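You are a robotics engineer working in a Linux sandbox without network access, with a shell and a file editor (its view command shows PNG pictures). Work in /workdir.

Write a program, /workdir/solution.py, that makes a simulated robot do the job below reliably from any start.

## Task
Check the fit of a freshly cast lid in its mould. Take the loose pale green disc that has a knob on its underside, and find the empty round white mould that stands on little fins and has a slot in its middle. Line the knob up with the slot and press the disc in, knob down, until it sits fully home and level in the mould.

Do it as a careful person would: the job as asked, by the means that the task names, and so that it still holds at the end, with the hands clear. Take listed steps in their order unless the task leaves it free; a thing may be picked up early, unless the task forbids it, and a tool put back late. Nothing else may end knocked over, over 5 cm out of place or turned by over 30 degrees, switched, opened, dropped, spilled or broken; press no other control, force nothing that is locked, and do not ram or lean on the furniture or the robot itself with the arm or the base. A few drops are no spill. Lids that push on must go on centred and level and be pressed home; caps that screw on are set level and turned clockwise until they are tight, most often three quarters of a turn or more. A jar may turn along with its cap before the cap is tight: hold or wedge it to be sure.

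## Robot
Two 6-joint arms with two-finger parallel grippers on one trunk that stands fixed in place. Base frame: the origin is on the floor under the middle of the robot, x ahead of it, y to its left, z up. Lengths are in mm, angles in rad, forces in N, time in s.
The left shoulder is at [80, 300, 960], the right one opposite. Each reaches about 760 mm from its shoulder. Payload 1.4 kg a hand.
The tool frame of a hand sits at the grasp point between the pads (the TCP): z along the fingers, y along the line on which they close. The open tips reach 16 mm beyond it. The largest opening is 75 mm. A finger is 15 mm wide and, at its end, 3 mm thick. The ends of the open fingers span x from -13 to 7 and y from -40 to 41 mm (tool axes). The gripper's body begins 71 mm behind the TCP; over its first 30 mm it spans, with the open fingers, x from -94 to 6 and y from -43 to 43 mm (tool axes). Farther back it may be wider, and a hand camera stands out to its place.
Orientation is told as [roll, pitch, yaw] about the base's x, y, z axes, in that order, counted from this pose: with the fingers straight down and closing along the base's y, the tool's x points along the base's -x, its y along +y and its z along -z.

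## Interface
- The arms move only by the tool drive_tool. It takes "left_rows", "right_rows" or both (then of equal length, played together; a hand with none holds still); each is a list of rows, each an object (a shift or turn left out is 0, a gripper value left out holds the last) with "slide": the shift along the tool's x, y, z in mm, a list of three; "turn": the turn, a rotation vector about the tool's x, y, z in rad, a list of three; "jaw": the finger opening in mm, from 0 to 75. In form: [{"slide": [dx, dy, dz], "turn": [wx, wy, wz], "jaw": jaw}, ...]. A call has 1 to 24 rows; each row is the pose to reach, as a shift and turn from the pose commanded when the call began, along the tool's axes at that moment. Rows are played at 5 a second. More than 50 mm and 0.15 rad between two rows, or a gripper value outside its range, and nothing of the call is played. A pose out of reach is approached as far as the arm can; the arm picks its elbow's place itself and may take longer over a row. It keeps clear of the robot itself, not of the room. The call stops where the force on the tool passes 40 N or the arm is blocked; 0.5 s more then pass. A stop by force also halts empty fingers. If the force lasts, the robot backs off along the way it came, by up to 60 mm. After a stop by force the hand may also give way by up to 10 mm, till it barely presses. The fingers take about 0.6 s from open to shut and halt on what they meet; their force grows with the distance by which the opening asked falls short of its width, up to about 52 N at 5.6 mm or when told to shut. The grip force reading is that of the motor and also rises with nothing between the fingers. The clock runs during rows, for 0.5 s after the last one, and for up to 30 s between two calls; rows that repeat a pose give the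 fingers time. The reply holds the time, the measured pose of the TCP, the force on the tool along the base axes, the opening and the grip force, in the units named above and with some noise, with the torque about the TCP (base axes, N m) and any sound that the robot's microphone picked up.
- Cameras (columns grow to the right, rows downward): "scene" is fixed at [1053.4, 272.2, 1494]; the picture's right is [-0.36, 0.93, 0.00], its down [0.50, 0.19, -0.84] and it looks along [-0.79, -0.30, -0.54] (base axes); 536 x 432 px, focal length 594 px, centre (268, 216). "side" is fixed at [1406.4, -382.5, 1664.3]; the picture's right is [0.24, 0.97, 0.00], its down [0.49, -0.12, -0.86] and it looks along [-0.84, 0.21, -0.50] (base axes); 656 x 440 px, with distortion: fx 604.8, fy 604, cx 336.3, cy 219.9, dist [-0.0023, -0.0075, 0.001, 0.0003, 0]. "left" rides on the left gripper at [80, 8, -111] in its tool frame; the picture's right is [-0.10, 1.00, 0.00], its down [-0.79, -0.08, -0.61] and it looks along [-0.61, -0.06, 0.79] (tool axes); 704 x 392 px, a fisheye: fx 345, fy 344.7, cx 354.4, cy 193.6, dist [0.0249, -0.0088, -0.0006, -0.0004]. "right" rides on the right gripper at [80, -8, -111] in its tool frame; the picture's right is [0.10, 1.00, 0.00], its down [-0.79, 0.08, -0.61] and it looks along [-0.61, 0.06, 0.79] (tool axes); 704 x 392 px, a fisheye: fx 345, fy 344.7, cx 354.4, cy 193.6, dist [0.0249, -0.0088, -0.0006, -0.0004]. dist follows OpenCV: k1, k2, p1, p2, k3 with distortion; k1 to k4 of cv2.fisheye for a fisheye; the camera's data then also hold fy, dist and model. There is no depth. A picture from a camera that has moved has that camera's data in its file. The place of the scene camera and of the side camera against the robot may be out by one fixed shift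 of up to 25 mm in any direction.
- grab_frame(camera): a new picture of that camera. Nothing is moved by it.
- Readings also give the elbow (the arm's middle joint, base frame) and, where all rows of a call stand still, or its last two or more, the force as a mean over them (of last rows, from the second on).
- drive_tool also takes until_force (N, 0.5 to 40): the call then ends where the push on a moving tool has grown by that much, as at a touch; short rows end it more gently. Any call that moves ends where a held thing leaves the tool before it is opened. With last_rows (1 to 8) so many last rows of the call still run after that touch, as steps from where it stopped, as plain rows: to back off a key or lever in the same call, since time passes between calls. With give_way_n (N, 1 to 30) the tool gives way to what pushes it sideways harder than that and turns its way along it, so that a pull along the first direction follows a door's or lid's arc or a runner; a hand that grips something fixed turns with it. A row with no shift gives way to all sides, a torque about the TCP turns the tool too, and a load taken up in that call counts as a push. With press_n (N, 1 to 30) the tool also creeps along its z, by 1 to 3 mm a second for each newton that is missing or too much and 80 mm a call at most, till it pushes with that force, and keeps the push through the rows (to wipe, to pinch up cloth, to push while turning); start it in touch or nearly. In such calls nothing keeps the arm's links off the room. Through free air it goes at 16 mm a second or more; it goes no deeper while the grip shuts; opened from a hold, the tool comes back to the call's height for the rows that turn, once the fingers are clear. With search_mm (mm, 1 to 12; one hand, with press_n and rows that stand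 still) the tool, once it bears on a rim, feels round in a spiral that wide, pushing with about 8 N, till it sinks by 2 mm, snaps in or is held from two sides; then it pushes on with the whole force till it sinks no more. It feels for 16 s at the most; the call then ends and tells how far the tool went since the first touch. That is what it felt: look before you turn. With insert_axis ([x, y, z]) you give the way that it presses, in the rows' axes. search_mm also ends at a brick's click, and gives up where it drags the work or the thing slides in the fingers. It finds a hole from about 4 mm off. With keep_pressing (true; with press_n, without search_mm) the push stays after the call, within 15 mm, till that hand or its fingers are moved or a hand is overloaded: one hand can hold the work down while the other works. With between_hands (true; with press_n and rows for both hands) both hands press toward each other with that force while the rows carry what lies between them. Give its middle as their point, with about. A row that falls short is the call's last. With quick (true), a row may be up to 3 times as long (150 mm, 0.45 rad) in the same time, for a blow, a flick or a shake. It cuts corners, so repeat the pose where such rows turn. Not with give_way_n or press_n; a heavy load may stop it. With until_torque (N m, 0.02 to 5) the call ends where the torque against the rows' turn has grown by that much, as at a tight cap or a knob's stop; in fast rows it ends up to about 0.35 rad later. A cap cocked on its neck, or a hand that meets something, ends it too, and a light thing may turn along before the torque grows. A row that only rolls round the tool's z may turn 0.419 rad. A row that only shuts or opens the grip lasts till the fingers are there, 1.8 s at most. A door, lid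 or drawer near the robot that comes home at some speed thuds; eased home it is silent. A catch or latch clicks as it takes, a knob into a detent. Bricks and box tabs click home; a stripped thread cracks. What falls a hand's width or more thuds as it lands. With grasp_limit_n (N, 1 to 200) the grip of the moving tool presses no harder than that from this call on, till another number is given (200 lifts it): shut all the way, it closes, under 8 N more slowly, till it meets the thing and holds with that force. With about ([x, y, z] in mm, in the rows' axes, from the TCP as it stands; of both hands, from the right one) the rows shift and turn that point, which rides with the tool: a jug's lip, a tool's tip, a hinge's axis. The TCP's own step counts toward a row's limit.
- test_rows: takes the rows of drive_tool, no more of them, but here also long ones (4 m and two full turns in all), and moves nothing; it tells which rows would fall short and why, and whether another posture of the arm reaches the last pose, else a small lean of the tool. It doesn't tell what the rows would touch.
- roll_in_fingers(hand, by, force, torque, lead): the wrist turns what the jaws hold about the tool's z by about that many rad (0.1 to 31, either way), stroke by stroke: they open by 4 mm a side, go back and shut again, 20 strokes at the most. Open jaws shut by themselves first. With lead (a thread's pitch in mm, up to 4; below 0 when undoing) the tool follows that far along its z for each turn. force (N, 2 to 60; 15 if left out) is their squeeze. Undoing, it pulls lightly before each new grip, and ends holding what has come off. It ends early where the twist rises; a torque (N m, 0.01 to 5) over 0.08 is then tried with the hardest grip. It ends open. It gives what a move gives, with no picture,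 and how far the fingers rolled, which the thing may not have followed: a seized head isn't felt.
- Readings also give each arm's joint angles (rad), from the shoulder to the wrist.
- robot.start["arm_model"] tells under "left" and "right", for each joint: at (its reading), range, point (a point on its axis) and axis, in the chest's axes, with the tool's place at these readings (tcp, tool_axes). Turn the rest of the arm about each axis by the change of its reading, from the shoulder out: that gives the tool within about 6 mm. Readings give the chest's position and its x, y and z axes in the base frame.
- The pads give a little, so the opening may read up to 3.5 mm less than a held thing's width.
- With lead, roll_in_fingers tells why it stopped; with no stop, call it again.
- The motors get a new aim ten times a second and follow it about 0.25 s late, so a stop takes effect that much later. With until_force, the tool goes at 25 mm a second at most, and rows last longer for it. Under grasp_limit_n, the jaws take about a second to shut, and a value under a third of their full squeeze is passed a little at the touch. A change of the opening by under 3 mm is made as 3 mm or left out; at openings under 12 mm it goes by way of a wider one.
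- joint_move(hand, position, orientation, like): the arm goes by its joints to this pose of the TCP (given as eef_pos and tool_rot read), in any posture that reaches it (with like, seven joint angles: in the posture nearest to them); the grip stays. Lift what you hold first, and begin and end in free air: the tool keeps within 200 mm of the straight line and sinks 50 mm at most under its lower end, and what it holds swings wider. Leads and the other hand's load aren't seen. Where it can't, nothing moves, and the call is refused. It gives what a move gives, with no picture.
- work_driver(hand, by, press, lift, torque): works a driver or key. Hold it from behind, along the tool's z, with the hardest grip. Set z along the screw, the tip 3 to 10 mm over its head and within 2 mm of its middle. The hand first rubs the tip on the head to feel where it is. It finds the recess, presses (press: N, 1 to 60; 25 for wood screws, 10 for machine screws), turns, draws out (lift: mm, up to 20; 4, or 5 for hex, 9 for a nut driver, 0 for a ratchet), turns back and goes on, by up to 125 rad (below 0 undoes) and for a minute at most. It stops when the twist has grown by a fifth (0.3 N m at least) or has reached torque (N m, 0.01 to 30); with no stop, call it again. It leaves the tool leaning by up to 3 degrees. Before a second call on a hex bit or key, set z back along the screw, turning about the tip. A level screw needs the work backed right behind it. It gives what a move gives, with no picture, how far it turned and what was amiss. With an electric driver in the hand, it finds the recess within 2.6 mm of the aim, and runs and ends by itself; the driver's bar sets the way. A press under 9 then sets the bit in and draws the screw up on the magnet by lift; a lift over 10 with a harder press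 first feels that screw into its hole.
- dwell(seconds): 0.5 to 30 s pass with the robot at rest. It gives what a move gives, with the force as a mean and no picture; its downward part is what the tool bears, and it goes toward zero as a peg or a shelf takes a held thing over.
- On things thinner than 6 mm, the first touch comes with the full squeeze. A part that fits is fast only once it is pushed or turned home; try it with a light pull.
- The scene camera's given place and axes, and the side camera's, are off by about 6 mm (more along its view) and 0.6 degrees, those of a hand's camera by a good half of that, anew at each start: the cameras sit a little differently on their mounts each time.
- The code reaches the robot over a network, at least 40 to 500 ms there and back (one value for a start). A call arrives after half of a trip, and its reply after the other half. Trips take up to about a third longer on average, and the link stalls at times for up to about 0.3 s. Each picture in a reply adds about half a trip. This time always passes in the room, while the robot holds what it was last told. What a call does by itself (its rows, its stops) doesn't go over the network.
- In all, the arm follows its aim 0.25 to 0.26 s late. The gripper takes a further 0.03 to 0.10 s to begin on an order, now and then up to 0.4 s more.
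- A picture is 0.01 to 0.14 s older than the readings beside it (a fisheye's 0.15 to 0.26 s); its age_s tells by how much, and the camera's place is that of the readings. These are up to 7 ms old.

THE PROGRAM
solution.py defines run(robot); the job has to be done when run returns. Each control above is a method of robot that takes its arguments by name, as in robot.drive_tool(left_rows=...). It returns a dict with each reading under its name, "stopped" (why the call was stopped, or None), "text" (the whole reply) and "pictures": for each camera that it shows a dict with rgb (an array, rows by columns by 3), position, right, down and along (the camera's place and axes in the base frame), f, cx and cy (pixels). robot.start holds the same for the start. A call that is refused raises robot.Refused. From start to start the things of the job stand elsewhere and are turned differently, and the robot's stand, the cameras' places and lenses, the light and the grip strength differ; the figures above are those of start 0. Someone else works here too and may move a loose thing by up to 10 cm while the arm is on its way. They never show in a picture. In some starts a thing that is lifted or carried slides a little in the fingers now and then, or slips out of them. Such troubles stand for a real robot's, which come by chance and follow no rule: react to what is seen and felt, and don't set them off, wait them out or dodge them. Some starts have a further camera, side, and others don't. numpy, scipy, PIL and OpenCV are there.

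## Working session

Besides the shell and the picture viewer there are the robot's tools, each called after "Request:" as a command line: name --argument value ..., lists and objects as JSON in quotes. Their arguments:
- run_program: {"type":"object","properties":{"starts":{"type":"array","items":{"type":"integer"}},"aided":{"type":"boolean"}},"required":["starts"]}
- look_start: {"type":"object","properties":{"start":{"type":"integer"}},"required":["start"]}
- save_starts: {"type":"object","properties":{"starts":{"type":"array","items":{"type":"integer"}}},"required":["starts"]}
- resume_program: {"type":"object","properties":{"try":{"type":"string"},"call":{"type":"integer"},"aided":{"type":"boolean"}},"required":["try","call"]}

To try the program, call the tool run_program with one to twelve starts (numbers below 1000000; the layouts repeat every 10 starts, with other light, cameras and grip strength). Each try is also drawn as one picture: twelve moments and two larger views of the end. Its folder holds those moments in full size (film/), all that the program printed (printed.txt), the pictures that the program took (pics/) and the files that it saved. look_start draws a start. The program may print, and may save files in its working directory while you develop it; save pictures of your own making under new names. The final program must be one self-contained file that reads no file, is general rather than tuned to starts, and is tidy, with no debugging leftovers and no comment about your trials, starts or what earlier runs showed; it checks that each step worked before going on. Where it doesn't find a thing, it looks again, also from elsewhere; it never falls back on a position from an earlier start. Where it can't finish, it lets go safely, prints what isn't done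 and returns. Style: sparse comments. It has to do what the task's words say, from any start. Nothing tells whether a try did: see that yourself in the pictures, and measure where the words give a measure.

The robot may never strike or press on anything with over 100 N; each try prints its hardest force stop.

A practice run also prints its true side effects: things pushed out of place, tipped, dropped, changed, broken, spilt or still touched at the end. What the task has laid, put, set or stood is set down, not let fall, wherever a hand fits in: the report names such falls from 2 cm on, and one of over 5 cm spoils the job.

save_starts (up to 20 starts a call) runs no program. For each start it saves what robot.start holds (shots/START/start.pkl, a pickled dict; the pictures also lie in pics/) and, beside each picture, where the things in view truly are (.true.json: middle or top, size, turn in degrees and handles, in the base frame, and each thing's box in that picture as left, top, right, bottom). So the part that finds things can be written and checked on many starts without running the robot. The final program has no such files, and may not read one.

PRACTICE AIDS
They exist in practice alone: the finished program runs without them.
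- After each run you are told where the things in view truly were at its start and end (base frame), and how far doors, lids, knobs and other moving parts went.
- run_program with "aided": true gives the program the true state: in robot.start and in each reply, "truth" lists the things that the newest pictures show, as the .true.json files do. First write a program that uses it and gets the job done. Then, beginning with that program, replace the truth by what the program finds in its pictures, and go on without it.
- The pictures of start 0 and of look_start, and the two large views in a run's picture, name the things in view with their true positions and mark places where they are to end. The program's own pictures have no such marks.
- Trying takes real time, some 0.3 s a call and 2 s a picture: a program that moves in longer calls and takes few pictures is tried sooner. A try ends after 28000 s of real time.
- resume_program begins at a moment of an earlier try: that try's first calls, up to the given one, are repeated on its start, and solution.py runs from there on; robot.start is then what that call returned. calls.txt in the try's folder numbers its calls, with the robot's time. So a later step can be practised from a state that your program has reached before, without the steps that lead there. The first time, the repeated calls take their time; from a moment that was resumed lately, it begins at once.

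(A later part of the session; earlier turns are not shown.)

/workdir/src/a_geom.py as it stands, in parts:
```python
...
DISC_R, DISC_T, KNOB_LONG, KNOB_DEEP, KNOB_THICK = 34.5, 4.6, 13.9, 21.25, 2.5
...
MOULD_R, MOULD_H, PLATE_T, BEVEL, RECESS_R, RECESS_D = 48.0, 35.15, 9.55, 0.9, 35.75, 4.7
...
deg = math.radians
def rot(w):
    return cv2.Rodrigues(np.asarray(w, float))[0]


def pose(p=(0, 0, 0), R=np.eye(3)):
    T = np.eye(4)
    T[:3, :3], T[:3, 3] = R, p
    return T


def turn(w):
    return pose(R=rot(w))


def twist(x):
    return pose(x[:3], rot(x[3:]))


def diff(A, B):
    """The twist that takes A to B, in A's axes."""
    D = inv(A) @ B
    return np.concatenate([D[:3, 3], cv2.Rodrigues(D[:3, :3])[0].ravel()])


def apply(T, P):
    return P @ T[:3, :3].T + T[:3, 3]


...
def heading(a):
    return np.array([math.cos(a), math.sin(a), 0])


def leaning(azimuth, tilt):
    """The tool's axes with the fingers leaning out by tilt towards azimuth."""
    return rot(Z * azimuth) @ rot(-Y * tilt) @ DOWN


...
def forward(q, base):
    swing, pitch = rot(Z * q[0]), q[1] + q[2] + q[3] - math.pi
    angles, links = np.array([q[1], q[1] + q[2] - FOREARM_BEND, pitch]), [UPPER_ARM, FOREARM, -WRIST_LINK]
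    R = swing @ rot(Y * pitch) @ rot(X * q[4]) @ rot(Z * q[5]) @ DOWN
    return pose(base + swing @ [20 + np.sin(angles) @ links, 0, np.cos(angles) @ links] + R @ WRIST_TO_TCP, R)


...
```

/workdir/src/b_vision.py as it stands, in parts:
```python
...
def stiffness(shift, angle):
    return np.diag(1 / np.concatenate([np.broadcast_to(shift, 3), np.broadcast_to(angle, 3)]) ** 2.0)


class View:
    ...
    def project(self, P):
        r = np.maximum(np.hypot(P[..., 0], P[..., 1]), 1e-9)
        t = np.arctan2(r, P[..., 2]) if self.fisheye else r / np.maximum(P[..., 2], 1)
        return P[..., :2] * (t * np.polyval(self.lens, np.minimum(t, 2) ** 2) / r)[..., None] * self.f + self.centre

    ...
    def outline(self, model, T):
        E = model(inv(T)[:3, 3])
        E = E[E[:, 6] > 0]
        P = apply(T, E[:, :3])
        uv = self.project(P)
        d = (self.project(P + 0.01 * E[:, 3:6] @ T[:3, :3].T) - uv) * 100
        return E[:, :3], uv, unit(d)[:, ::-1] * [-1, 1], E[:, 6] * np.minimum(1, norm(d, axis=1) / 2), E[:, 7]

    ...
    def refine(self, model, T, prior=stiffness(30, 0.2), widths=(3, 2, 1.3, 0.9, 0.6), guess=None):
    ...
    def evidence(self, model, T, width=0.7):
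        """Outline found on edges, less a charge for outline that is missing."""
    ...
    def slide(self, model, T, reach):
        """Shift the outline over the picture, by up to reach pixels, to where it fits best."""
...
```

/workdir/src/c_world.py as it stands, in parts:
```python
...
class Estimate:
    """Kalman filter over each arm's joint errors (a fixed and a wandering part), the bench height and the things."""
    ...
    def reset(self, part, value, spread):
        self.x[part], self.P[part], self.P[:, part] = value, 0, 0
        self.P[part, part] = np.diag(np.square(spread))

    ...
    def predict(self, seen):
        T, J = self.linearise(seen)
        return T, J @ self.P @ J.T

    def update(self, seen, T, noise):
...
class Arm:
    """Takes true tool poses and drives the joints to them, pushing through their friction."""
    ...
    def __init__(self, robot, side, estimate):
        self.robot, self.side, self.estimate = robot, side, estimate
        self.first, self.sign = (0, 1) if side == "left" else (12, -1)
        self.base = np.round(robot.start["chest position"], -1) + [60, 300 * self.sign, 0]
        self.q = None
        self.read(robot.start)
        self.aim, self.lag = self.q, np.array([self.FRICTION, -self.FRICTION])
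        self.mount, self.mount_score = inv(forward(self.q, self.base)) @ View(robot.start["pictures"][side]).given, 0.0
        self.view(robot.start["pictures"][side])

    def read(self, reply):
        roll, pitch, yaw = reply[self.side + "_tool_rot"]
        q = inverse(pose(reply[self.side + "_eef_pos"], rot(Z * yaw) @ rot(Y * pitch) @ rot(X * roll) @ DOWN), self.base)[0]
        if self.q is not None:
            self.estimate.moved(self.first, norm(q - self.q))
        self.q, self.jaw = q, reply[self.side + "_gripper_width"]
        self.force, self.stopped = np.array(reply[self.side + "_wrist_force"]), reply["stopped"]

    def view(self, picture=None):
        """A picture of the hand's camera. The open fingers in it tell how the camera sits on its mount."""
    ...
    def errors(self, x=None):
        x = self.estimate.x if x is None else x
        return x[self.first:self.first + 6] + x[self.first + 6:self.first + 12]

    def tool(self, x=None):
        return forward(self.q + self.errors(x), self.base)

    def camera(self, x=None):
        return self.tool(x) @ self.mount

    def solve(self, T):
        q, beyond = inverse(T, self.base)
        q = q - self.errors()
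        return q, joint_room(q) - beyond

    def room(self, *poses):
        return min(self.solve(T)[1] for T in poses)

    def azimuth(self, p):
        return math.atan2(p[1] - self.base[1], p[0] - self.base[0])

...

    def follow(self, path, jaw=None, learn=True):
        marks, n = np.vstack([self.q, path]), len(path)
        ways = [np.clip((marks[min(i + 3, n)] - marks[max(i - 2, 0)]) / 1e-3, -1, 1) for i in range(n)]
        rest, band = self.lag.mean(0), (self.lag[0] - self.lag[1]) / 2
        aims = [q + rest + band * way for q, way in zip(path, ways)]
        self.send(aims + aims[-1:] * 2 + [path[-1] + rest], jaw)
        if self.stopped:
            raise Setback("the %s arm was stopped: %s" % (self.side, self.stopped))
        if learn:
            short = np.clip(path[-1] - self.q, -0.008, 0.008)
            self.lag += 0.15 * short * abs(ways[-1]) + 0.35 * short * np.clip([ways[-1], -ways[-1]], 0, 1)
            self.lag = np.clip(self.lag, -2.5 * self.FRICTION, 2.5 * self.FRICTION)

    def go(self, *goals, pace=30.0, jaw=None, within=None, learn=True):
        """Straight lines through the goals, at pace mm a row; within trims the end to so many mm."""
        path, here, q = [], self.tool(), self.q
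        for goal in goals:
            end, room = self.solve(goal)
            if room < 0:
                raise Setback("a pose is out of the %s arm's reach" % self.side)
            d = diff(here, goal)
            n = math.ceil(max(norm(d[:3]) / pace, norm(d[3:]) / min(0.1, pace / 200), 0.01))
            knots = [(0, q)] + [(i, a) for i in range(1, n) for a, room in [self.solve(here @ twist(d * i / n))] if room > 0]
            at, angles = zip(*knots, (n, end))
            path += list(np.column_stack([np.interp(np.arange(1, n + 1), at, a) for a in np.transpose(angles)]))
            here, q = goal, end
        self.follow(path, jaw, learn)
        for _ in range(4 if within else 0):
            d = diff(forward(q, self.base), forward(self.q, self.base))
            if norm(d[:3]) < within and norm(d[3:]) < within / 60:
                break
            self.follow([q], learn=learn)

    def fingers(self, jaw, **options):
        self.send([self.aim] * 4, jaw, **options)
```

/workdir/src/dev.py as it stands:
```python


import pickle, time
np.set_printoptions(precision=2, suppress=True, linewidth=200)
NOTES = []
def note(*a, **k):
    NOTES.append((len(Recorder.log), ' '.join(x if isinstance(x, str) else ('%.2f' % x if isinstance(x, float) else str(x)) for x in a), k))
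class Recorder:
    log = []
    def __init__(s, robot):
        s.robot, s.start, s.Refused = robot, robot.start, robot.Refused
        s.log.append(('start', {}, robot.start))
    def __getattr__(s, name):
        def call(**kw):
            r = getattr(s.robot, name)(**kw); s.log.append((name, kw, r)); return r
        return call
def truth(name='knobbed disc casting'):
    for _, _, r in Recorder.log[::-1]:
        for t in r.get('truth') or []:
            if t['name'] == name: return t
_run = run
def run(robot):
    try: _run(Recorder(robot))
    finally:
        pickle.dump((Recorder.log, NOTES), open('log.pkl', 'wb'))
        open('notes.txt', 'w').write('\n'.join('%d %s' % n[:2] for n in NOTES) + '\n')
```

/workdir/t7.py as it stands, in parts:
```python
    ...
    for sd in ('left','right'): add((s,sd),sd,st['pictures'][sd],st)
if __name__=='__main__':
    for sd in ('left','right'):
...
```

Request:
run_program --starts '[2]'

```text
start 2: the program ran to its end; ended at 102 s after 129 calls; force stops 0; side effects: none; picture: runs/006_start2/film.png
truly, at the start (base frame, mm): knobbed disc casting middle [587.0, -129.0, 913.0], turned -143.0 degrees; mould knob small top [583.0, 43.0, 930.0], turned -64.0 degrees; vibrator switch middle [625.0, -570.0, 929.0], turned to -0.0 degrees (shut 0.0, open 50.0); ink pad middle [649.0, 405.0, 907.0], turned -90.0 degrees; vibration dial middle [627.0, -622.0, 934.0], turned to 0.0 degrees (shut 0.0, open 120.0); mould drawer middle [553.0, 290.0, 775.0], slid to 0.0 (shut 0.0, open 360.0)
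truly, at the end (base frame, mm): knobbed disc casting middle [587.0, -129.0, 913.0], turned -143.0 degrees; mould knob small top [583.0, 43.0, 930.0], turned -64.0 degrees; finishing drawer middle [553.0, -290.0, 775.0], slid to 0.0 (shut 0.0, open 360.0); small finned lid mould middle [583.0, 43.0, 917.0], turned -64.0 degrees; flat disc casting middle [752.0, -109.0, 912.0], turned -90.0 degrees; large flat lid mould middle [752.0, -109.0, 907.0], turned -90.0 degrees; flat pot lid middle [718.0, 5.0, 903.0], turned -90.0 degrees; knobbed pot lid middle [870.0, -96.0, 916.0], turned -70.0 degrees; small flat lid mould middle [723.0, 120.0, 905.0], turned -90.0 degrees; vibrator switch middle [625.0, -570.0, 929.0], turned to -0.0 degrees (shut 0.0, open 50.0); vibrating plate middle [720.0, -560.0, 989.0], slid to 0.0 (shut -2.0, open 5.0); vibrating table middle [720.0, -560.0, 935.0], turned -90.0 degrees; large fluted pot middle [933.0, -165.0, 948.0], turned -90.0 degrees; ink pad middle [649.0, 405.0, 907.0], turned -90.0 degrees; mould drawer middle [553.0, 290.0, 775.0], slid to 0.0 (shut 0.0, open 360.0); vibration dial middle [627.0, -622.0, 934.0], turned to 0.0 degrees (shut 0.0, open 120.0)
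truly, parts that move: vibrator switch turns from 0 (shut) to 50 (open) degrees: -0 at the start, -0 to -0 on the way, -0 at the end; vibration dial turns from 0 (shut) to 120 (open) degrees: 0 at the start, 0 to 0 on the way, 0 at the end; mould drawer slides from 0 (shut) to 360 (open) mm: 0 at the start, 0 to 0 on the way, 0 at the end; finishing drawer slides from 0 (shut) to 360 (open) mm: 0 at the start, 0 to 0 on the way, 0 at the end; vibrating plate slides from -2 (shut) to 5 (open) mm: 0 at the start, 0 to 0 on the way, 0 at the end
```

```bash
cd /workdir && cat runs/006*/notes.txt
```

```text
10 still 0 -1.7 -1.7 -1.7 -1.5 -1.5 -1.5 -1.4 -1.4
10 still 1 -1.0 -1.0 -1.3 0.1 0.1 0.1 -0.2 -0.2
10 still 2 1.6 1.6 2.1 -0.5 -0.5 -0.5 0.4 0.4
10 still 3 -0.6 -0.6 -0.7 2.3 2.3 2.3 1.9 1.9
10 still 4 1.2 1.2 1.2 0.1 0.1 0.1 0.1 0.1
10 still 5 1.2 1.2 1.2 1.0 1.0 1.0 1.0 1.0
66 ramp 0 -1.4 -1.4 -1.4 -0.5 -0.4 -0.4 -0.7 -0.7 -0.6 0.3 0.3 0.3 0.9 0.9 -0.5 0.3 0.3 -0.2 0.6 0.6 1.6 1.6 1.6 2.4 2.4 2.4 2.1 2.1 2.1 2.5 2.5 1.8 1.5 1.5 0.4 0.4 0.4 0.4 -1.7 -0.3 -0.3 -1.8 -1.5 -1.5 -1.5 -2.5 -2.3 -2.3 -2.3 -2.3 -2.6 -2.6 -2.8 -2.0 -2.0 -2.3
66 others [1.6  0.61 1.18 1.44 1.92 1.1 ]
130 ramp 1 -1.4 -1.4 -1.4 -1.5 -1.5 -1.8 -1.9 -1.2 -1.7 0.6 -1.6 -1.6 2.7 3.0 3.0 2.9 3.3 2.1 2.1 3.5 4.1 4.1 10.2 10.5 9.4 12.5 12.5 12.5 12.5 12.5 12.8 12.8 12.8 13.9 14.3 12.6 12.6 12.5 12.9 12.5 12.5 13.3 11.4 11.8 11.8 11.7 11.7 11.7 12.1 12.0 9.8 9.8 9.8 9.7 9.7 8.9 8.9 9.2 9.2 4.3 4.0 3.9 3.0 3.0
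130 others [1.03 5.45 1.97 3.21 1.35 1.45]
```

```bash
cd /workdir && cat > t9.py <<'E'
from lib0 import *
import pickle
L,N=pickle.load(open('runs/006_start2/log.pkl','rb'))
for i in list(range(2,30)): r=L[i][2];print(r['time'],r['right_eef_pos'],r['right_tool_rot'],r['right_joint angles'],r['left_tool_rot'])
p=np.array([l[2]['right_eef_pos'] for l in L[2:]])
print(' '.join('%.1f'%x for x in p[7:64,1]-p[7,1]))
print(' '.join('%.1f'%x for x in p[63:,2]-p[63,2]))
E
python t9.py
```

```text
4.8 [521.5, -199.1, 1010.4] [0.004, -0.789, 0.197] [0.218, 0.234, 0.0, 1.6, 0.52, 1.581, 0.016] [0.0, -0.004, 0.005]
5.6 [521.5, -199.1, 1010.4] [0.004, -0.789, 0.197] [0.218, 0.234, 0.0, 1.6, 0.52, 1.581, 0.014] [0.0, -0.004, 0.005]
6.3 [521.4, -199.1, 1010.4] [0.004, -0.789, 0.197] [0.218, 0.234, 0.0, 1.6, 0.52, 1.581, 0.014] [0.0, -0.004, 0.005]
7.1 [521.4, -199.2, 1010.3] [0.003, -0.787, 0.197] [0.218, 0.234, 0.0, 1.6, 0.52, 1.581, 0.014] [0.0, -0.004, 0.005]
7.9 [521.4, -199.2, 1010.3] [0.003, -0.787, 0.197] [0.218, 0.234, 0.0, 1.6, 0.52, 1.581, 0.014] [0.0, -0.004, 0.005]
8.6 [521.4, -199.2, 1010.3] [0.003, -0.787, 0.197] [0.218, 0.234, 0.0, 1.6, 0.52, 1.581, 0.014] [0.0, -0.004, 0.005]
9.4 [521.3, -199.2, 1010.2] [0.003, -0.787, 0.197] [0.218, 0.234, 0.0, 1.602, 0.52, 1.581, 0.014] [0.0, -0.004, 0.005]
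10.2 [521.3, -199.2, 1010.2] [0.003, -0.787, 0.197] [0.218, 0.234, 0.0, 1.602, 0.52, 1.581, 0.014] [0.0, -0.004, 0.005]
10.9 [521.3, -199.2, 1010.2] [0.003, -0.787, 0.197] [0.218, 0.232, 0.0, 1.602, 0.52, 1.581, 0.014] [0.0, -0.004, 0.005]
11.7 [521.2, -199.2, 1010.2] [0.003, -0.787, 0.197] [0.218, 0.232, 0.0, 1.602, 0.52, 1.581, 0.014] [0.0, -0.004, 0.005]
12.5 [521.2, -199.2, 1010.1] [0.003, -0.787, 0.197] [0.218, 0.232, 0.0, 1.602, 0.52, 1.581, 0.014] [0.0, -0.004, 0.005]
13.2 [520.9, -198.9, 1009.3] [0.003, -0.785, 0.197] [0.218, 0.232, 0.0, 1.606, 0.518, 1.581, 0.014] [0.0, -0.004, 0.005]
14.0 [520.8, -198.9, 1009.3] [0.003, -0.785, 0.197] [0.218, 0.232, 0.0, 1.606, 0.518, 1.581, 0.014] [0.0, -0.004, 0.005]
14.8 [520.8, -198.9, 1009.3] [0.003, -0.785, 0.197] [0.218, 0.232, 0.0, 1.606, 0.518, 1.581, 0.014] [0.0, -0.004, 0.005]
15.5 [520.8, -199.0, 1009.2] [0.003, -0.785, 0.197] [0.218, 0.232, 0.0, 1.606, 0.518, 1.581, 0.014] [0.0, -0.004, 0.005]
16.3 [520.8, -199.0, 1009.2] [0.003, -0.785, 0.197] [0.218, 0.232, 0.0, 1.606, 0.518, 1.581, 0.014] [0.0, -0.004, 0.005]
17.1 [520.7, -199.0, 1009.3] [0.003, -0.785, 0.197] [0.218, 0.232, 0.0, 1.606, 0.518, 1.581, 0.014] [0.0, -0.004, 0.005]
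17.8 [520.6, -198.5, 1009.2] [0.003, -0.785, 0.199] [0.22, 0.232, 0.0, 1.606, 0.518, 1.581, 0.014] [0.0, -0.004, 0.005]
18.6 [520.6, -198.5, 1009.2] [0.003, -0.785, 0.199] [0.22, 0.232, 0.0, 1.606, 0.518, 1.581, 0.014] [0.0, -0.004, 0.005]
19.4 [520.6, -198.5, 1009.1] [0.003, -0.784, 0.199] [0.22, 0.232, 0.0, 1.606, 0.518, 1.581, 0.014] [0.0, -0.004, 0.005]
20.1 [520.4, -198.3, 1008.9] [0.003, -0.784, 0.199] [0.22, 0.232, 0.0, 1.606, 0.518, 1.583, 0.016] [0.0, -0.004, 0.005]
20.9 [520.4, -198.3, 1008.9] [0.003, -0.784, 0.199] [0.22, 0.232, 0.0, 1.606, 0.518, 1.581, 0.016] [0.0, -0.004, 0.005]
21.7 [520.1, -198.4, 1008.6] [0.005, -0.782, 0.201] [0.218, 0.232, 0.0, 1.606, 0.522, 1.58, 0.012] [0.0, -0.004, 0.005]
22.4 [520.0, -198.1, 1008.7] [0.005, -0.782, 0.201] [0.22, 0.232, 0.0, 1.606, 0.522, 1.58, 0.012] [0.0, -0.004, 0.005]
23.2 [520.0, -198.1, 1008.7] [0.005, -0.782, 0.201] [0.22, 0.232, 0.0, 1.606, 0.522, 1.58, 0.012] [0.0, -0.004, 0.005]
24.0 [520.0, -198.3, 1008.8] [0.005, -0.782, 0.201] [0.22, 0.232, 0.0, 1.606, 0.522, 1.58, 0.012] [0.0, -0.004, 0.005]
24.7 [519.9, -197.8, 1008.7] [0.005, -0.782, 0.203] [0.22, 0.232, 0.0, 1.606, 0.522, 1.58, 0.012] [0.0, -0.004, 0.005]
25.5 [519.9, -197.8, 1008.7] [0.005, -0.782, 0.203] [0.22, 0.232, 0.0, 1.606, 0.522, 1.58, 0.012] [0.0, -0.004, 0.005]
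0.0 0.0 0.0 0.0 0.3 0.3 0.3 0.2 0.2 0.2 0.7 0.7 0.7 0.9 0.9 0.8 1.1 1.1 0.9 1.4 1.4 1.8 1.8 1.8 2.1 2.1 2.1 2.0 2.0 2.0 2.1 2.1 1.8 1.7 1.7 1.3 1.3 1.3 1.3 0.3 0.8 0.8 0.2 0.3 0.3 0.3 -0.1 0.0 0.0 0.0 0.0 -0.1 -0.1 -0.2 -0.4 -0.4 -0.5
0.0 0.0 0.0 -0.1 -0.1 -0.2 -1.0 -1.1 -1.1 -1.2 -3.1 -3.0 -3.0 -3.9 -3.9 -3.9 -3.9 -3.9 -3.9 -3.9 -4.4 -4.4 -4.4 -6.8 -6.9 -6.8 -8.0 -8.0 -8.0 -8.1 -8.1 -8.1 -8.1 -8.1 -8.1 -8.0 -8.0 -8.1 -8.0 -8.0 -8.0 -8.0 -8.0 -7.7 -7.7 -7.7 -7.6 -7.6 -7.5 -7.7 -7.6 -7.0 -6.6 -6.6 -6.5 -6.4 -6.5 -6.4 -6.2 -6.1 -4.1 -4.3 -4.2 -3.9 -3.9
```

```bash
cd /workdir && python - <<'E'
s=open('src/c_world.py').read()
s=s.replace("ways = [np.clip((marks[min(i + 3, n)] - marks[max(i - 2, 0)]) / 1e-3, -1, 1) for i in range(n)]",
"ways = [np.sign(d) * (abs(d) > 1e-3) for d in (marks[min(i + 3, n)] - marks[max(i - 2, 0)] for i in range(n))]")
s=s.replace(", jaw=None, within=None, learn=True):\n        \"\"\"Straight lines through the goals, at pace mm a row; within trims the end to so many mm.\"\"\"",", jaw=None, learn=True):\n        \"\"\"Straight lines through the goals, at pace mm a row.\"\"\"")
a=s.index("        for _ in range(4 if within else 0):");b=s.index("    def fingers(")
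s=s[:a]+'''
    def trim(self, point, shift, joints=(1, 3, 4), rows=1, learn=True):
        """Shift a point of the tool by a few joints alone, which is finer than a move of them all."""
        T, dq = self.tool(), np.zeros(6)
        local = apply(inv(T), point)
        J = np.column_stack([apply(forward(self.q + self.errors() + np.eye(6)[j] * 1e-3, self.base), local) - point for j in joints])
        dq[list(joints)] = np.linalg.lstsq(J * 1e3, shift, rcond=0.05)[0]
        self.follow([self.q + dq * (i + 1) / rows for i in range(rows)], learn=learn)

'''+s[b:]
open('src/c_world.py','w').write(s)
E
cat > src/d_sight.py <<'E'
SPINS = np.arange(60) * math.pi / 60
GRIP = np.array([1.5, 0, 9.5])
KNOB_TIP = -Z * (DISC_T + KNOB_DEEP)


def resting(x, y, low_side, tilt, bench):
    height = DISC_R * math.sin(tilt) + DISC_T * math.cos(tilt) if tilt else -KNOB_TIP[2]
    return pose([x, y, bench + height], rot(tilt * np.cross(Z, heading(low_side))))


def best_fit(view, model, guesses, reach, prior, keep=4, anchor=None):
    slid = sorted((view.slide(model, T, reach) for T in guesses), key=lambda s: -s[0])[:keep]
    starts = [view.slide(model, T, 8)[1] for _, T in slid] + ([] if anchor is None else [anchor])
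    return max((view.refine(model, T, prior, guess=anchor) for T in starts), key=lambda fit: fit.mass)


def best_turn(view, model, fit, angles, prior):
    fits = [view.refine(model, fit.T @ turn(Z * a), prior, (2, 1.3, 0.9, 0.6)) for a in angles]
    return max(fits + [fit], key=lambda f: f.mass)


def knob_votes(view, T):
    """Evidence for each of SPINS as the knob's direction in the plate's frame T."""
    prior = stiffness(1.5, [0.02, 0.02, 1e-4])
    return np.array([view.evidence(knob_model, view.refine(disc_model, T @ turn(Z * a), prior, (1.2, 0.7)).T) for a in SPINS])


def peak(votes):
    i = int(votes.argmax())
    left, mid, right = votes.take([i - 1, i, i + 1], mode="wrap")
    return SPINS[i] + SPINS[1] * 0.5 * (left - right) / min(left - 2 * mid + right, -1e-6)


class Scene:
    """Where the mould and the disc are."""

    def __init__(self, robot):
        self.robot, self.estimate, self.random = robot, Estimate(), np.random.default_rng(0)
        self.arms = [Arm(robot, side, self.estimate) for side in ("left", "right")]
        self.tilt, self.votes, self.held = 0.0, np.zeros(len(SPINS)), None

    def bench(self):
        return self.estimate.x[Estimate.BENCH]

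    def mould(self, x=None):
        x = self.estimate.x if x is None else x
        px, py, yaw = x[Estimate.MOULD]
        return pose([px, py, x[Estimate.BENCH] + MOULD_H], rot(Z * yaw))

    def plate(self, x=None):
        x = self.estimate.x if x is None else x
        return resting(*x[Estimate.DISC], self.tilt, x[Estimate.BENCH])

    def disc(self):
        return self.plate() @ turn(Z * peak(self.votes))

    def track(self, arm, view, where, model):
        """Look for a thing where it is expected and learn from what is seen. Returns its fit, or None."""
        def seen(x):
            return inv(arm.camera(x)) @ where(x)

        G, spread = self.estimate.predict(seen)
        spread = spread + inv(stiffness(0.5, 0.007))
        pixels = math.sqrt(np.trace(spread[:3, :3])) * view.f[0] / norm(G[:3, 3])
        samples = self.random.multivariate_normal(np.zeros(6), spread, int(min(60, 2 * pixels)))
        guesses = [G] + [G @ twist(s) for s in samples]
        if G[2, 3] < 30:
            return None
        fit = best_fit(view, model, guesses, 10 + 2.5 * pixels, inv(4 * spread), 4 if pixels > 6 else 1, G)
        if model is mould_model:
            steps = min(15, 1 + int(math.sqrt(spread[5, 5]) / deg(1.2)))
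            fit = best_turn(view, model, fit, deg(3 if steps < 15 else 6) * np.arange(-steps, steps + 1), stiffness(5, 0.04))
        noise = inv(fit.info + stiffness(100, 1)) + inv(stiffness(0.15, [0.006, 0.006, 0.006 if model is mould_model else 10]))
        miss = diff(G, fit.T)
        odd = miss @ inv(spread + noise) @ miss
        note(model.__name__, 'score', fit.score, 'seen', fit.seen, 'px', pixels, 'odd', odd, miss * [1, 1, 1, 57, 57, 57], T=fit.T, model=model.__name__)
        if fit.score < 0.42 or fit.seen < 0.3 or odd > 40:
            return None
        self.estimate.update(seen, fit.T, noise)
        return fit

    def see_mould(self, arm, view):
        view.solids = {} if self.held is None else {in_disc: inv(arm.mount) @ self.held}
        return self.track(arm, view, self.mould, mould_model)

    def see_disc(self, arm, view):
        view.solids = {in_mould: inv(arm.camera()) @ self.mould()}
        fit = self.track(arm, view, self.plate, plate_model)
        if fit:
            G = inv(arm.camera()) @ self.plate()
            v = knob_votes(view, fit.T @ turn(-Z * diff(G, fit.T)[5]))
            self.votes += v
            note('spin', math.degrees(peak(v)), v.max(), 'sum', math.degrees(peak(self.votes)), votes=v)
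        return fit

    def see_held(self, arm, view, wide=False):
        view.solids = {in_mould: inv(arm.camera()) @ self.mould()}
        G = inv(arm.mount) @ self.held
        prior = stiffness(4, [0.1, 0.1, 0.02])
        starts = [G] + [inv(arm.mount) @ pose(GRIP) @ twist(self.random.normal(size=6) * [2, 0.5, 2, 0.04, 0.1, 0.04]) @ pose(-GRIP) @ self.held
                        for _ in range(12 if wide else 0)]
        fit = max((view.refine(disc_model, T, prior, (5, 3, 2, 1.3, 0.9, 0.6), G) for T in starts), key=lambda f: f.mass)
        note('held', fit.score, fit.seen, diff(G, fit.T) * [1, 1, 1, 57, 57, 57], T=fit.T, model='disc_model')
        if fit.score < 0.4:
            return None
        self.held = arm.mount @ fit.T
        return fit


E
cat > src/x2.py <<'E'
def grasp(azimuth, tilt):
    return pose(-Z * DISC_T / 2, leaning(azimuth, tilt)) @ pose(-GRIP)
def raised(T, h): return pose(Z * h) @ T
def run(robot):
    s = Scene(robot); est = s.estimate
    d, m = truth(), truth('mould knob small')
    est.reset(est.DISC, d['centre'][:2] + [0], [8, 8, 1]); est.reset(est.MOULD, m['top'][:2] + [deg(m['yaw'] + 90)], [8, 8, .05])
    note('true spin', (d['yaw'] + 90) % 180)
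    a = s.arms[1]
    for b in s.arms:
        T = b.tool()
        if T[2, 3] < 1000: b.go(pose([T[0, 3] - 30, T[1, 3], 1020], leaning(0, deg(15))))
    def look(mould=True):
        v = a.view()
        if s.held is None: s.see_disc(a, v)
        else: s.see_held(a, v)
        if mould: s.see_mould(a, v)
    p = s.plate()[:3, 3]; az = a.azimuth(p)
    a.go(pose(p - heading(az) * 110 + Z * 100, leaning(az, deg(25)))); look()
    for da in (.5, -.5):
        a.go(pose(p - heading(az + da) * 60 + Z * 35, leaning(az + da, deg(48)))); look()
    best = []
    for phi in np.arange(0, 6.28, .05):
        for tilt in range(30, 56, 5):
            G = grasp(phi, deg(tilt))
            for k in (0, 1):
                M = s.mould() @ turn(Z * k * math.pi)
                best.append((min(a.room(s.disc() @ G, raised(M @ G, 38), raised(M @ G, 10)), 25) - .3 * abs(tilt - 42) - 5 * abs(a.solve(M @ G)[0][4]), phi, tilt, k))
    _, phi, tilt, k = max(best); note('plan', max(best)); G = grasp(phi, deg(tilt))
    for back in (50, 20, 0, 0):
        a.go(s.disc() @ G @ pose(-Z * back), pace=25 if back > 30 else 8); look(False)
        note('back', back, diff(s.disc() @ G @ pose(-Z * back), a.tool()) * [1, 1, 1, 57, 57, 57], truth()['centre'], truth()['tilt'])
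    s.held = inv(a.tool()) @ s.disc()
    a.fingers(62); note('grip', a.jaw, Recorder.log[-1][2]['right_finger_force'])
    s.see_held(a, a.view(), True)
    a.go(raised(a.tool(), 50), pace=12); s.see_held(a, a.view(), True); note(truth()['centre'], truth()['tilt'], truth()['yaw'])
    note('in hand', diff(inv(G), s.held) * [1, 1, 1, 57, 57, 57])
    def over(h): return s.mould() @ turn(Z * k * math.pi) @ pose(Z * h) @ inv(s.held)
    def rel(): return inv(s.mould() @ turn(Z * k * math.pi)) @ a.tool() @ s.held
    def say(tag):
        t = truth(); D = rel(); note(tag, 'tip', apply(D, KNOB_TIP), np.degrees(diff(np.eye(4), D)[3:]), 'F', a.force, 'truth', t['centre'], t['yaw'], t['tilt'], truth('mould knob small')['top'], truth('mould knob small')['yaw'])
    for h in (55, 34, 26):
        a.go(over(h), pace=25 if h > 50 else 6); look(); say('hover')
    for i in range(6):
        tip = apply(rel(), KNOB_TIP); e = np.array([0, 0, -1.2]) - tip
        if abs(e[1]) < .25 and abs(e[0]) < .8: break
        M = s.mould() @ turn(Z * k * math.pi)
        a.trim(apply(M, tip), M[:3, :3] @ e); look(); say('trim')
    for dz in (7, 4, 3):
        tip = apply(a.tool() @ s.held, KNOB_TIP)
        a.trim(tip, -Z * dz, (1,), 3, False); look(); say('down')
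    a.fingers(75); s.held = None; a.view(); note(truth())
    a.go(raised(a.tool(), 25), pace=8); a.view()
    a.go(raised(a.tool(), 40) @ pose(-Z * 20)); a.view(); note(truth())
E
cat > mk.sh <<'E'
cat src/a_geom.py src/b_vision.py src/c_world.py src/d_sight.py src/$1 src/dev.py > solution.py
E
sh mk.sh x2.py
```

```text
(no output)
```

Request:
run_program --starts '[2]' --aided true

```text
start 2: the program ran to its end; ended at 62 s after 48 calls; force stops 0; side effects: none; picture: runs/007_start2/film.png
truly, at the start (base frame, mm): knobbed disc casting middle [587.0, -129.0, 913.0], turned -143.0 degrees; mould knob small top [583.0, 43.0, 930.0], turned -64.0 degrees; vibrator switch middle [625.0, -570.0, 929.0], turned to -0.0 degrees (shut 0.0, open 50.0); ink pad middle [649.0, 405.0, 907.0], turned -90.0 degrees; vibration dial middle [627.0, -622.0, 934.0], turned to 0.0 degrees (shut 0.0, open 120.0); mould drawer middle [553.0, 290.0, 775.0], slid to 0.0 (shut 0.0, open 360.0)
truly, at the end (base frame, mm): knobbed disc casting middle [585.0, 44.0, 924.0], turned -67.0 degrees; mould knob small top [583.0, 43.0, 930.0], turned -64.0 degrees; small finned lid mould middle [583.0, 43.0, 917.0], turned -64.0 degrees; flat pot lid middle [718.0, 5.0, 903.0], turned -90.0 degrees; small flat lid mould middle [723.0, 120.0, 905.0], turned -90.0 degrees; flat disc casting middle [752.0, -109.0, 912.0], turned -90.0 degrees; large flat lid mould middle [752.0, -109.0, 907.0], turned -90.0 degrees; thank-you card middle [655.0, 275.0, 900.0], turned -96.0 degrees; small candle middle [788.0, 197.0, 933.0], turned 10.0 degrees; large candle middle [871.0, 96.0, 937.0], turned -75.0 degrees; knobbed pot lid middle [870.0, -96.0, 916.0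], turned -70.0 degrees; mould drawer middle [553.0, 290.0, 775.0], slid to 0.0 (shut 0.0, open 360.0); small fluted pot middle [937.0, -43.0, 943.0], turned -90.0 degrees; wick bar middle [895.0, 234.0, 987.0], turned -91.0 degrees; wooden wick middle [895.0, 234.0, 984.0], turned -91.0 degrees; small candle mould middle [894.0, 237.0, 950.0], turned -104.0 degrees
truly, parts that move: vibrator switch turns from 0 (shut) to 50 (open) degrees: -0 at the start, -0 to -0 on the way, -0 at the end; vibration dial turns from 0 (shut) to 120 (open) degrees: 0 at the start, 0 to 0 on the way, 0 at the end; mould drawer slides from 0 (shut) to 360 (open) mm: 0 at the start, 0 to 0 on the way, 0 at the end; finishing drawer slides from 0 (shut) to 360 (open) mm: 0 at the start, 0 to 0 on the way, 0 at the end; vibrating plate slides from -2 (shut) to 5 (open) mm: 0 at the start, 0 to 0 on the way, 0 at the end; large candle wick turns from -85 (shut) to 68 (open) degrees: 0 at the start, 0 to 0 on the way, 0 at the end; first pin of the small stand slides from -10 (shut) to 15 (open) mm: 0 at the start, 0 to 0 on the way, 0 at the end
```

```bash
cd /workdir && cat runs/007*/notes.txt
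```

```text
1 true spin 127.00
3 plate_model score 0.43 seen 1.00 px 57.20 odd 5.56 [-15.89 -12.37 -12.24   0.23   5.72  -2.16]
3 spin 0.00 0.00 sum 0.00
3 mould_model score 0.73 seen 0.83 px 15.92 odd 21.87 [12.47 -3.3  -8.68 -1.18  0.93  0.32]
5 plate_model score 0.56 seen 1.00 px 17.75 odd 7.61 [ 7.12 -0.05 -1.82  1.26 -1.08  0.37]
5 spin 138.42 9.69 sum 138.42
5 mould_model score 0.40 seen 0.44 px 2.68 odd 6.04 [ 0.62  3.76 -0.29  0.89 -0.45  0.1 ]
7 plate_model score 0.60 seen 1.00 px 18.65 odd 0.64 [ 1.76  0.04 -0.92  0.59 -0.24 -0.35]
7 spin 110.38 6.77 sum 124.42
7 mould_model score 0.73 seen 1.00 px 4.04 odd 4.22 [ 0.83 -0.19 -2.3  -0.02  0.44 -0.09]
7 plan (np.float64(20.197820463301575), np.float64(3.45), 55, 1)
9 plate_model score 0.73 seen 1.00 px 17.54 odd 1.11 [2.47 0.32 2.63 0.29 0.1  0.16]
9 spin 126.61 13.10 sum 126.48
9 back 50 [ 3.2   0.13  2.22  2.28 -0.05  1.01] [587.0, -129.0, 913.0] 0
11 plate_model score 0.71 seen 1.00 px 11.81 odd 1.09 [ 1.73 -0.6   0.12 -0.03  0.18 -0.01]
11 spin 126.47 14.77 sum 126.48
11 back 20 [ 3.17 -0.39 -0.95 -0.02  0.07 -0.18] [587.0, -129.0, 913.0] 0
13 plate_model score 0.81 seen 1.00 px 8.42 odd 0.27 [-0.09  0.94  0.12  0.12  0.14  0.1 ]
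13 spin 126.72 16.20 sum 126.58
13 back 0 [-3.32 -0.37 -1.27  0.11 -0.11  0.28] [587.0, -129.0, 913.0] 0
15 plate_model score 0.73 seen 1.00 px 6.05 odd 6.84 [-0.18  0.86 -1.02  0.72  1.35  0.29]
15 spin 170.72 9.90 sum 126.74
15 back 0 [ 1.03 -1.74  0.95  0.53 -0.48 -0.02] [587.0, -129.0, 913.0] 0
16 grip 68.00 49.90
17 held 0.67 1.00 [-0.4   1.82  0.69  0.51  0.99  0.21]
19 held 0.66 1.00 [-0.23 -0.06 -0.17 -0.21 -0.39  0.3 ]
19 [584.0, -131.0, 958.0] 1 -143.00
19 in hand [0.1  0.11 1.86 0.14 0.04 0.93]
21 held 0.64 1.00 [-0.39 -0.26 -0.1   0.41  0.21 -0.51]
21 mould_model score 0.61 seen 0.80 px 26.15 odd 1.18 [ 0.69  0.78 -0.88  0.56  0.51 -0.41]
21 hover tip [ 2.16 -0.43 29.07] [ 0.68  0.25 -0.04] F [1.9 1.3 0.1] truth [583.0, 45.0, 976.0] -64.00 1 [583.0, 43.0, 930.0] -64.00
23 held 0.59 1.00 [-0.03  0.05 -0.05 -0.15 -0.24 -0.02]
23 mould_model score 0.49 seen 0.92 px 9.58 odd 0.68 [-0.15 -0.79  0.51  0.18  0.31  0.19]
23 hover tip [ 1.09 -0.01  8.36] [-0.09 -0.4  -0.25] F [5.2 3.2 1.3] truth [585.0, 45.0, 956.0] -65.00 0 [583.0, 43.0, 930.0] -64.00
25 held 0.52 1.00 [-0.17 -0.09 -0.59  0.49 -1.1   0.44]
25 mould_model score 0.45 seen 0.91 px 8.33 odd 0.17 [ 0.    0.27 -0.13  0.17 -0.04  0.19]
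25 hover tip [ 0.27 -0.77  2.2 ] [ 0.42 -0.88  0.53] F [2.4 2.2 1.2] truth [585.0, 46.0, 950.0] -64.00 0 [583.0, 43.0, 930.0] -64.00
27 held 0.54 1.00 [ 0.4   0.15  0.49 -0.44  0.87 -0.45]
27 mould_model score 0.46 seen 0.90 px 5.79 odd 0.79 [-0.55  1.12 -0.15  0.11  0.12  0.15]
27 trim tip [ 0.02  0.72 -1.1 ] [ 0.38 -0.14 -0.36] F [-1.9 -0.5  0. ] truth [586.0, 45.0, 946.0] -64.00 0 [583.0, 43.0, 930.0] -64.00
29 held 0.53 1.00 [-0.45 -0.2  -0.59  0.53 -0.95  0.26]
29 mould_model score 0.47 seen 0.89 px 5.47 odd 0.55 [-0.59 -0.11 -0.62  0.03  0.22  0.15]
29 trim tip [ 0.61 -0.65 -1.98] [ 0.68 -1.24  0.29] F [-5.9 -3.6 -1.5] truth [584.0, 46.0, 945.0] -64.00 0 [583.0, 43.0, 930.0] -64.00
31 held 0.56 1.00 [ 0.35  0.17  0.65 -0.66  1.08 -0.42]
31 mould_model score 0.45 seen 0.91 px 3.00 odd 0.49 [-0.35 -0.17 -0.37 -0.03  0.09  0.13]
31 trim tip [ 0.21 -0.66 -0.75] [ 0.09 -0.07 -0.14] F [-7.3 -3.8 -3.3] truth [584.0, 46.0, 946.0] -64.00 0 [583.0, 43.0, 930.0] -64.00
33 held 0.58 1.00 [ 0.02  0.   -0.02  0.1   0.06 -0.11]
33 mould_model score 0.48 seen 0.88 px 5.43 odd 0.86 [ 0.76  0.18  0.8  -0.04 -0.22 -0.07]
33 trim tip [ 1.41  0.76 -2.48] [ 0.38 -0.43 -0.7 ] F [-4.4 -3.5 -1.5] truth [584.0, 44.0, 945.0] -64.00 1 [583.0, 43.0, 930.0] -64.00
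35 held 0.54 1.00 [-0.63 -0.27 -0.58  0.41 -1.19  0.4 ]
35 mould_model score 0.47 seen 0.90 px 5.54 odd 0.17 [-0.1  -0.51 -0.    0.07 -0.02 -0.07]
35 trim tip [-0.07 -0.36 -1.27] [ 0.61 -1.12  0.01] F [2.9 2.  0.9] truth [585.0, 46.0, 947.0] -64.00 0 [583.0, 43.0, 930.0] -64.00
37 held 0.53 1.00 [ 0.23  0.08 -0.01  0.12  0.1   0.15]
37 mould_model score 0.45 seen 0.89 px 3.93 odd 0.09 [-0.16  0.2  -0.03  0.02 -0.03 -0.02]
37 trim tip [ 0.08 -0.   -1.44] [ 0.83 -0.98  0.06] F [2.7 2.4 0.2] truth [585.0, 45.0, 946.0] -64.00 0 [583.0, 43.0, 930.0] -64.00
39 held 0.54 0.98 [ 0.06 -0.01 -0.12  0.24 -0.02 -0.02]
39 mould_model score 0.50 seen 0.83 px 4.59 odd 1.30 [ 0.26 -1.31 -0.47 -0.07 -0.04 -0.19]
39 down tip [ 0.49  0.12 -4.82] [ 1.05 -1.34  0.16] F [-8.3 -3.6 -1.9] truth [585.0, 45.0, 943.0] -64.00 0 [583.0, 43.0, 930.0] -64.00
41 held 0.53 0.99 [ 0.    0.    0.04 -0.11  0.01  0.05]
41 mould_model score 0.50 seen 0.83 px 4.56 odd 2.59 [ 1.06  0.44 -0.05  0.05 -0.36 -0.01]
41 down tip [ 0.36  0.04 -4.82] [ 0.9  -1.25  0.25] F [-6.5 -2.6 -1.2] truth [586.0, 46.0, 943.0] -64.00 0 [583.0, 43.0, 930.0] -64.00
43 held 0.53 1.00 [-0.    0.03  0.04 -0.11 -0.01  0.  ]
43 mould_model score 0.53 seen 0.84 px 5.14 odd 2.33 [-0.86  1.46  0.54  0.03 -0.01  0.15]
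43 down tip [-0.68 -0.06 -4.79] [ 0.83 -0.99  0.18] F [5.9 3.1 1.8] truth [586.0, 46.0, 943.0] -64.00 0 [583.0, 43.0, 930.0] -64.00
45 {'name': 'knobbed disc casting', 'centre': [587.0, 45.0, 943.0], 'size': [69.0, 69.0, 26.0], 'yaw': -64.0, 'tilt': 8, 'foot_top_z': [925.0, 961.0]}
49 {'name': 'knobbed disc casting', 'centre': [585.0, 44.0, 924.0], 'size': [69.0, 69.0, 26.0], 'yaw': -67.0, 'tilt': 4, 'foot_top_z': [908.0, 941.0]}
```

```bash
cd /workdir && cat > ov.py <<'E'
import sys,pickle,glob,re
exec(''.join(open('src/'+f).read() for f in ('a_geom.py','b_vision.py')))
def load(run):
    return pickle.load(open(glob.glob(f'runs/{run}*')[0]+'/log.pkl','rb'))
def tile(L,N,i,z=2.4,size=(640,420),draw=True):
    pic=list(L[i-1][2]['pictures'].values())[0];v=View(pic)
    F=[n for n in N if n[0]==i and 'T' in n[2]]
    c=v.project(apply(F[-1][2]['T'],np.array([0,0,-5.]))) if F else np.array([352,150.])
    sg=-1 if v.fisheye else 1
    M=np.array([[sg*z,0,size[0]/2-sg*z*c[0]],[0,sg*z,size[1]/2-sg*z*c[1]]])
    im=cv2.warpAffine(np.asarray(pic['rgb']),M,size,flags=cv2.INTER_CUBIC)
    for n,col in zip(F if draw else [],[(255,0,0),(0,0,255),(255,160,0),(0,200,200)]):
        uv=v.outline(globals()[n[2]['model']],n[2]['T'])[1]
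        for p in uv@M[:,:2].T+M[:,2]: cv2.circle(im,(int(p[0]*16),int(p[1]*16)),14,col,-1,cv2.LINE_AA,4)
    cv2.putText(im,str(i),(4,18),0,.6,(255,0,255),2);return im
def sheet(ims,cols=3,out='v/a.png'):
    ims=ims+[ims[0]*0]*(-len(ims)%cols)
    cv2.imwrite(out,np.vstack([np.hstack(ims[i:i+cols]) for i in range(0,len(ims),cols)])[...,::-1])
if __name__=='__main__':
    L,N=load(sys.argv[1]);z=float(sys.argv[2])
    sheet([tile(L,N,int(a.strip('r')),z,draw='r' not in a) for a in sys.argv[3:]],3 if len(sys.argv)>7 else 2)
E
python ov.py 007 2.4 3 15 21 37 37r 43r 45r 47r 49r
```

```text
(no output)
```

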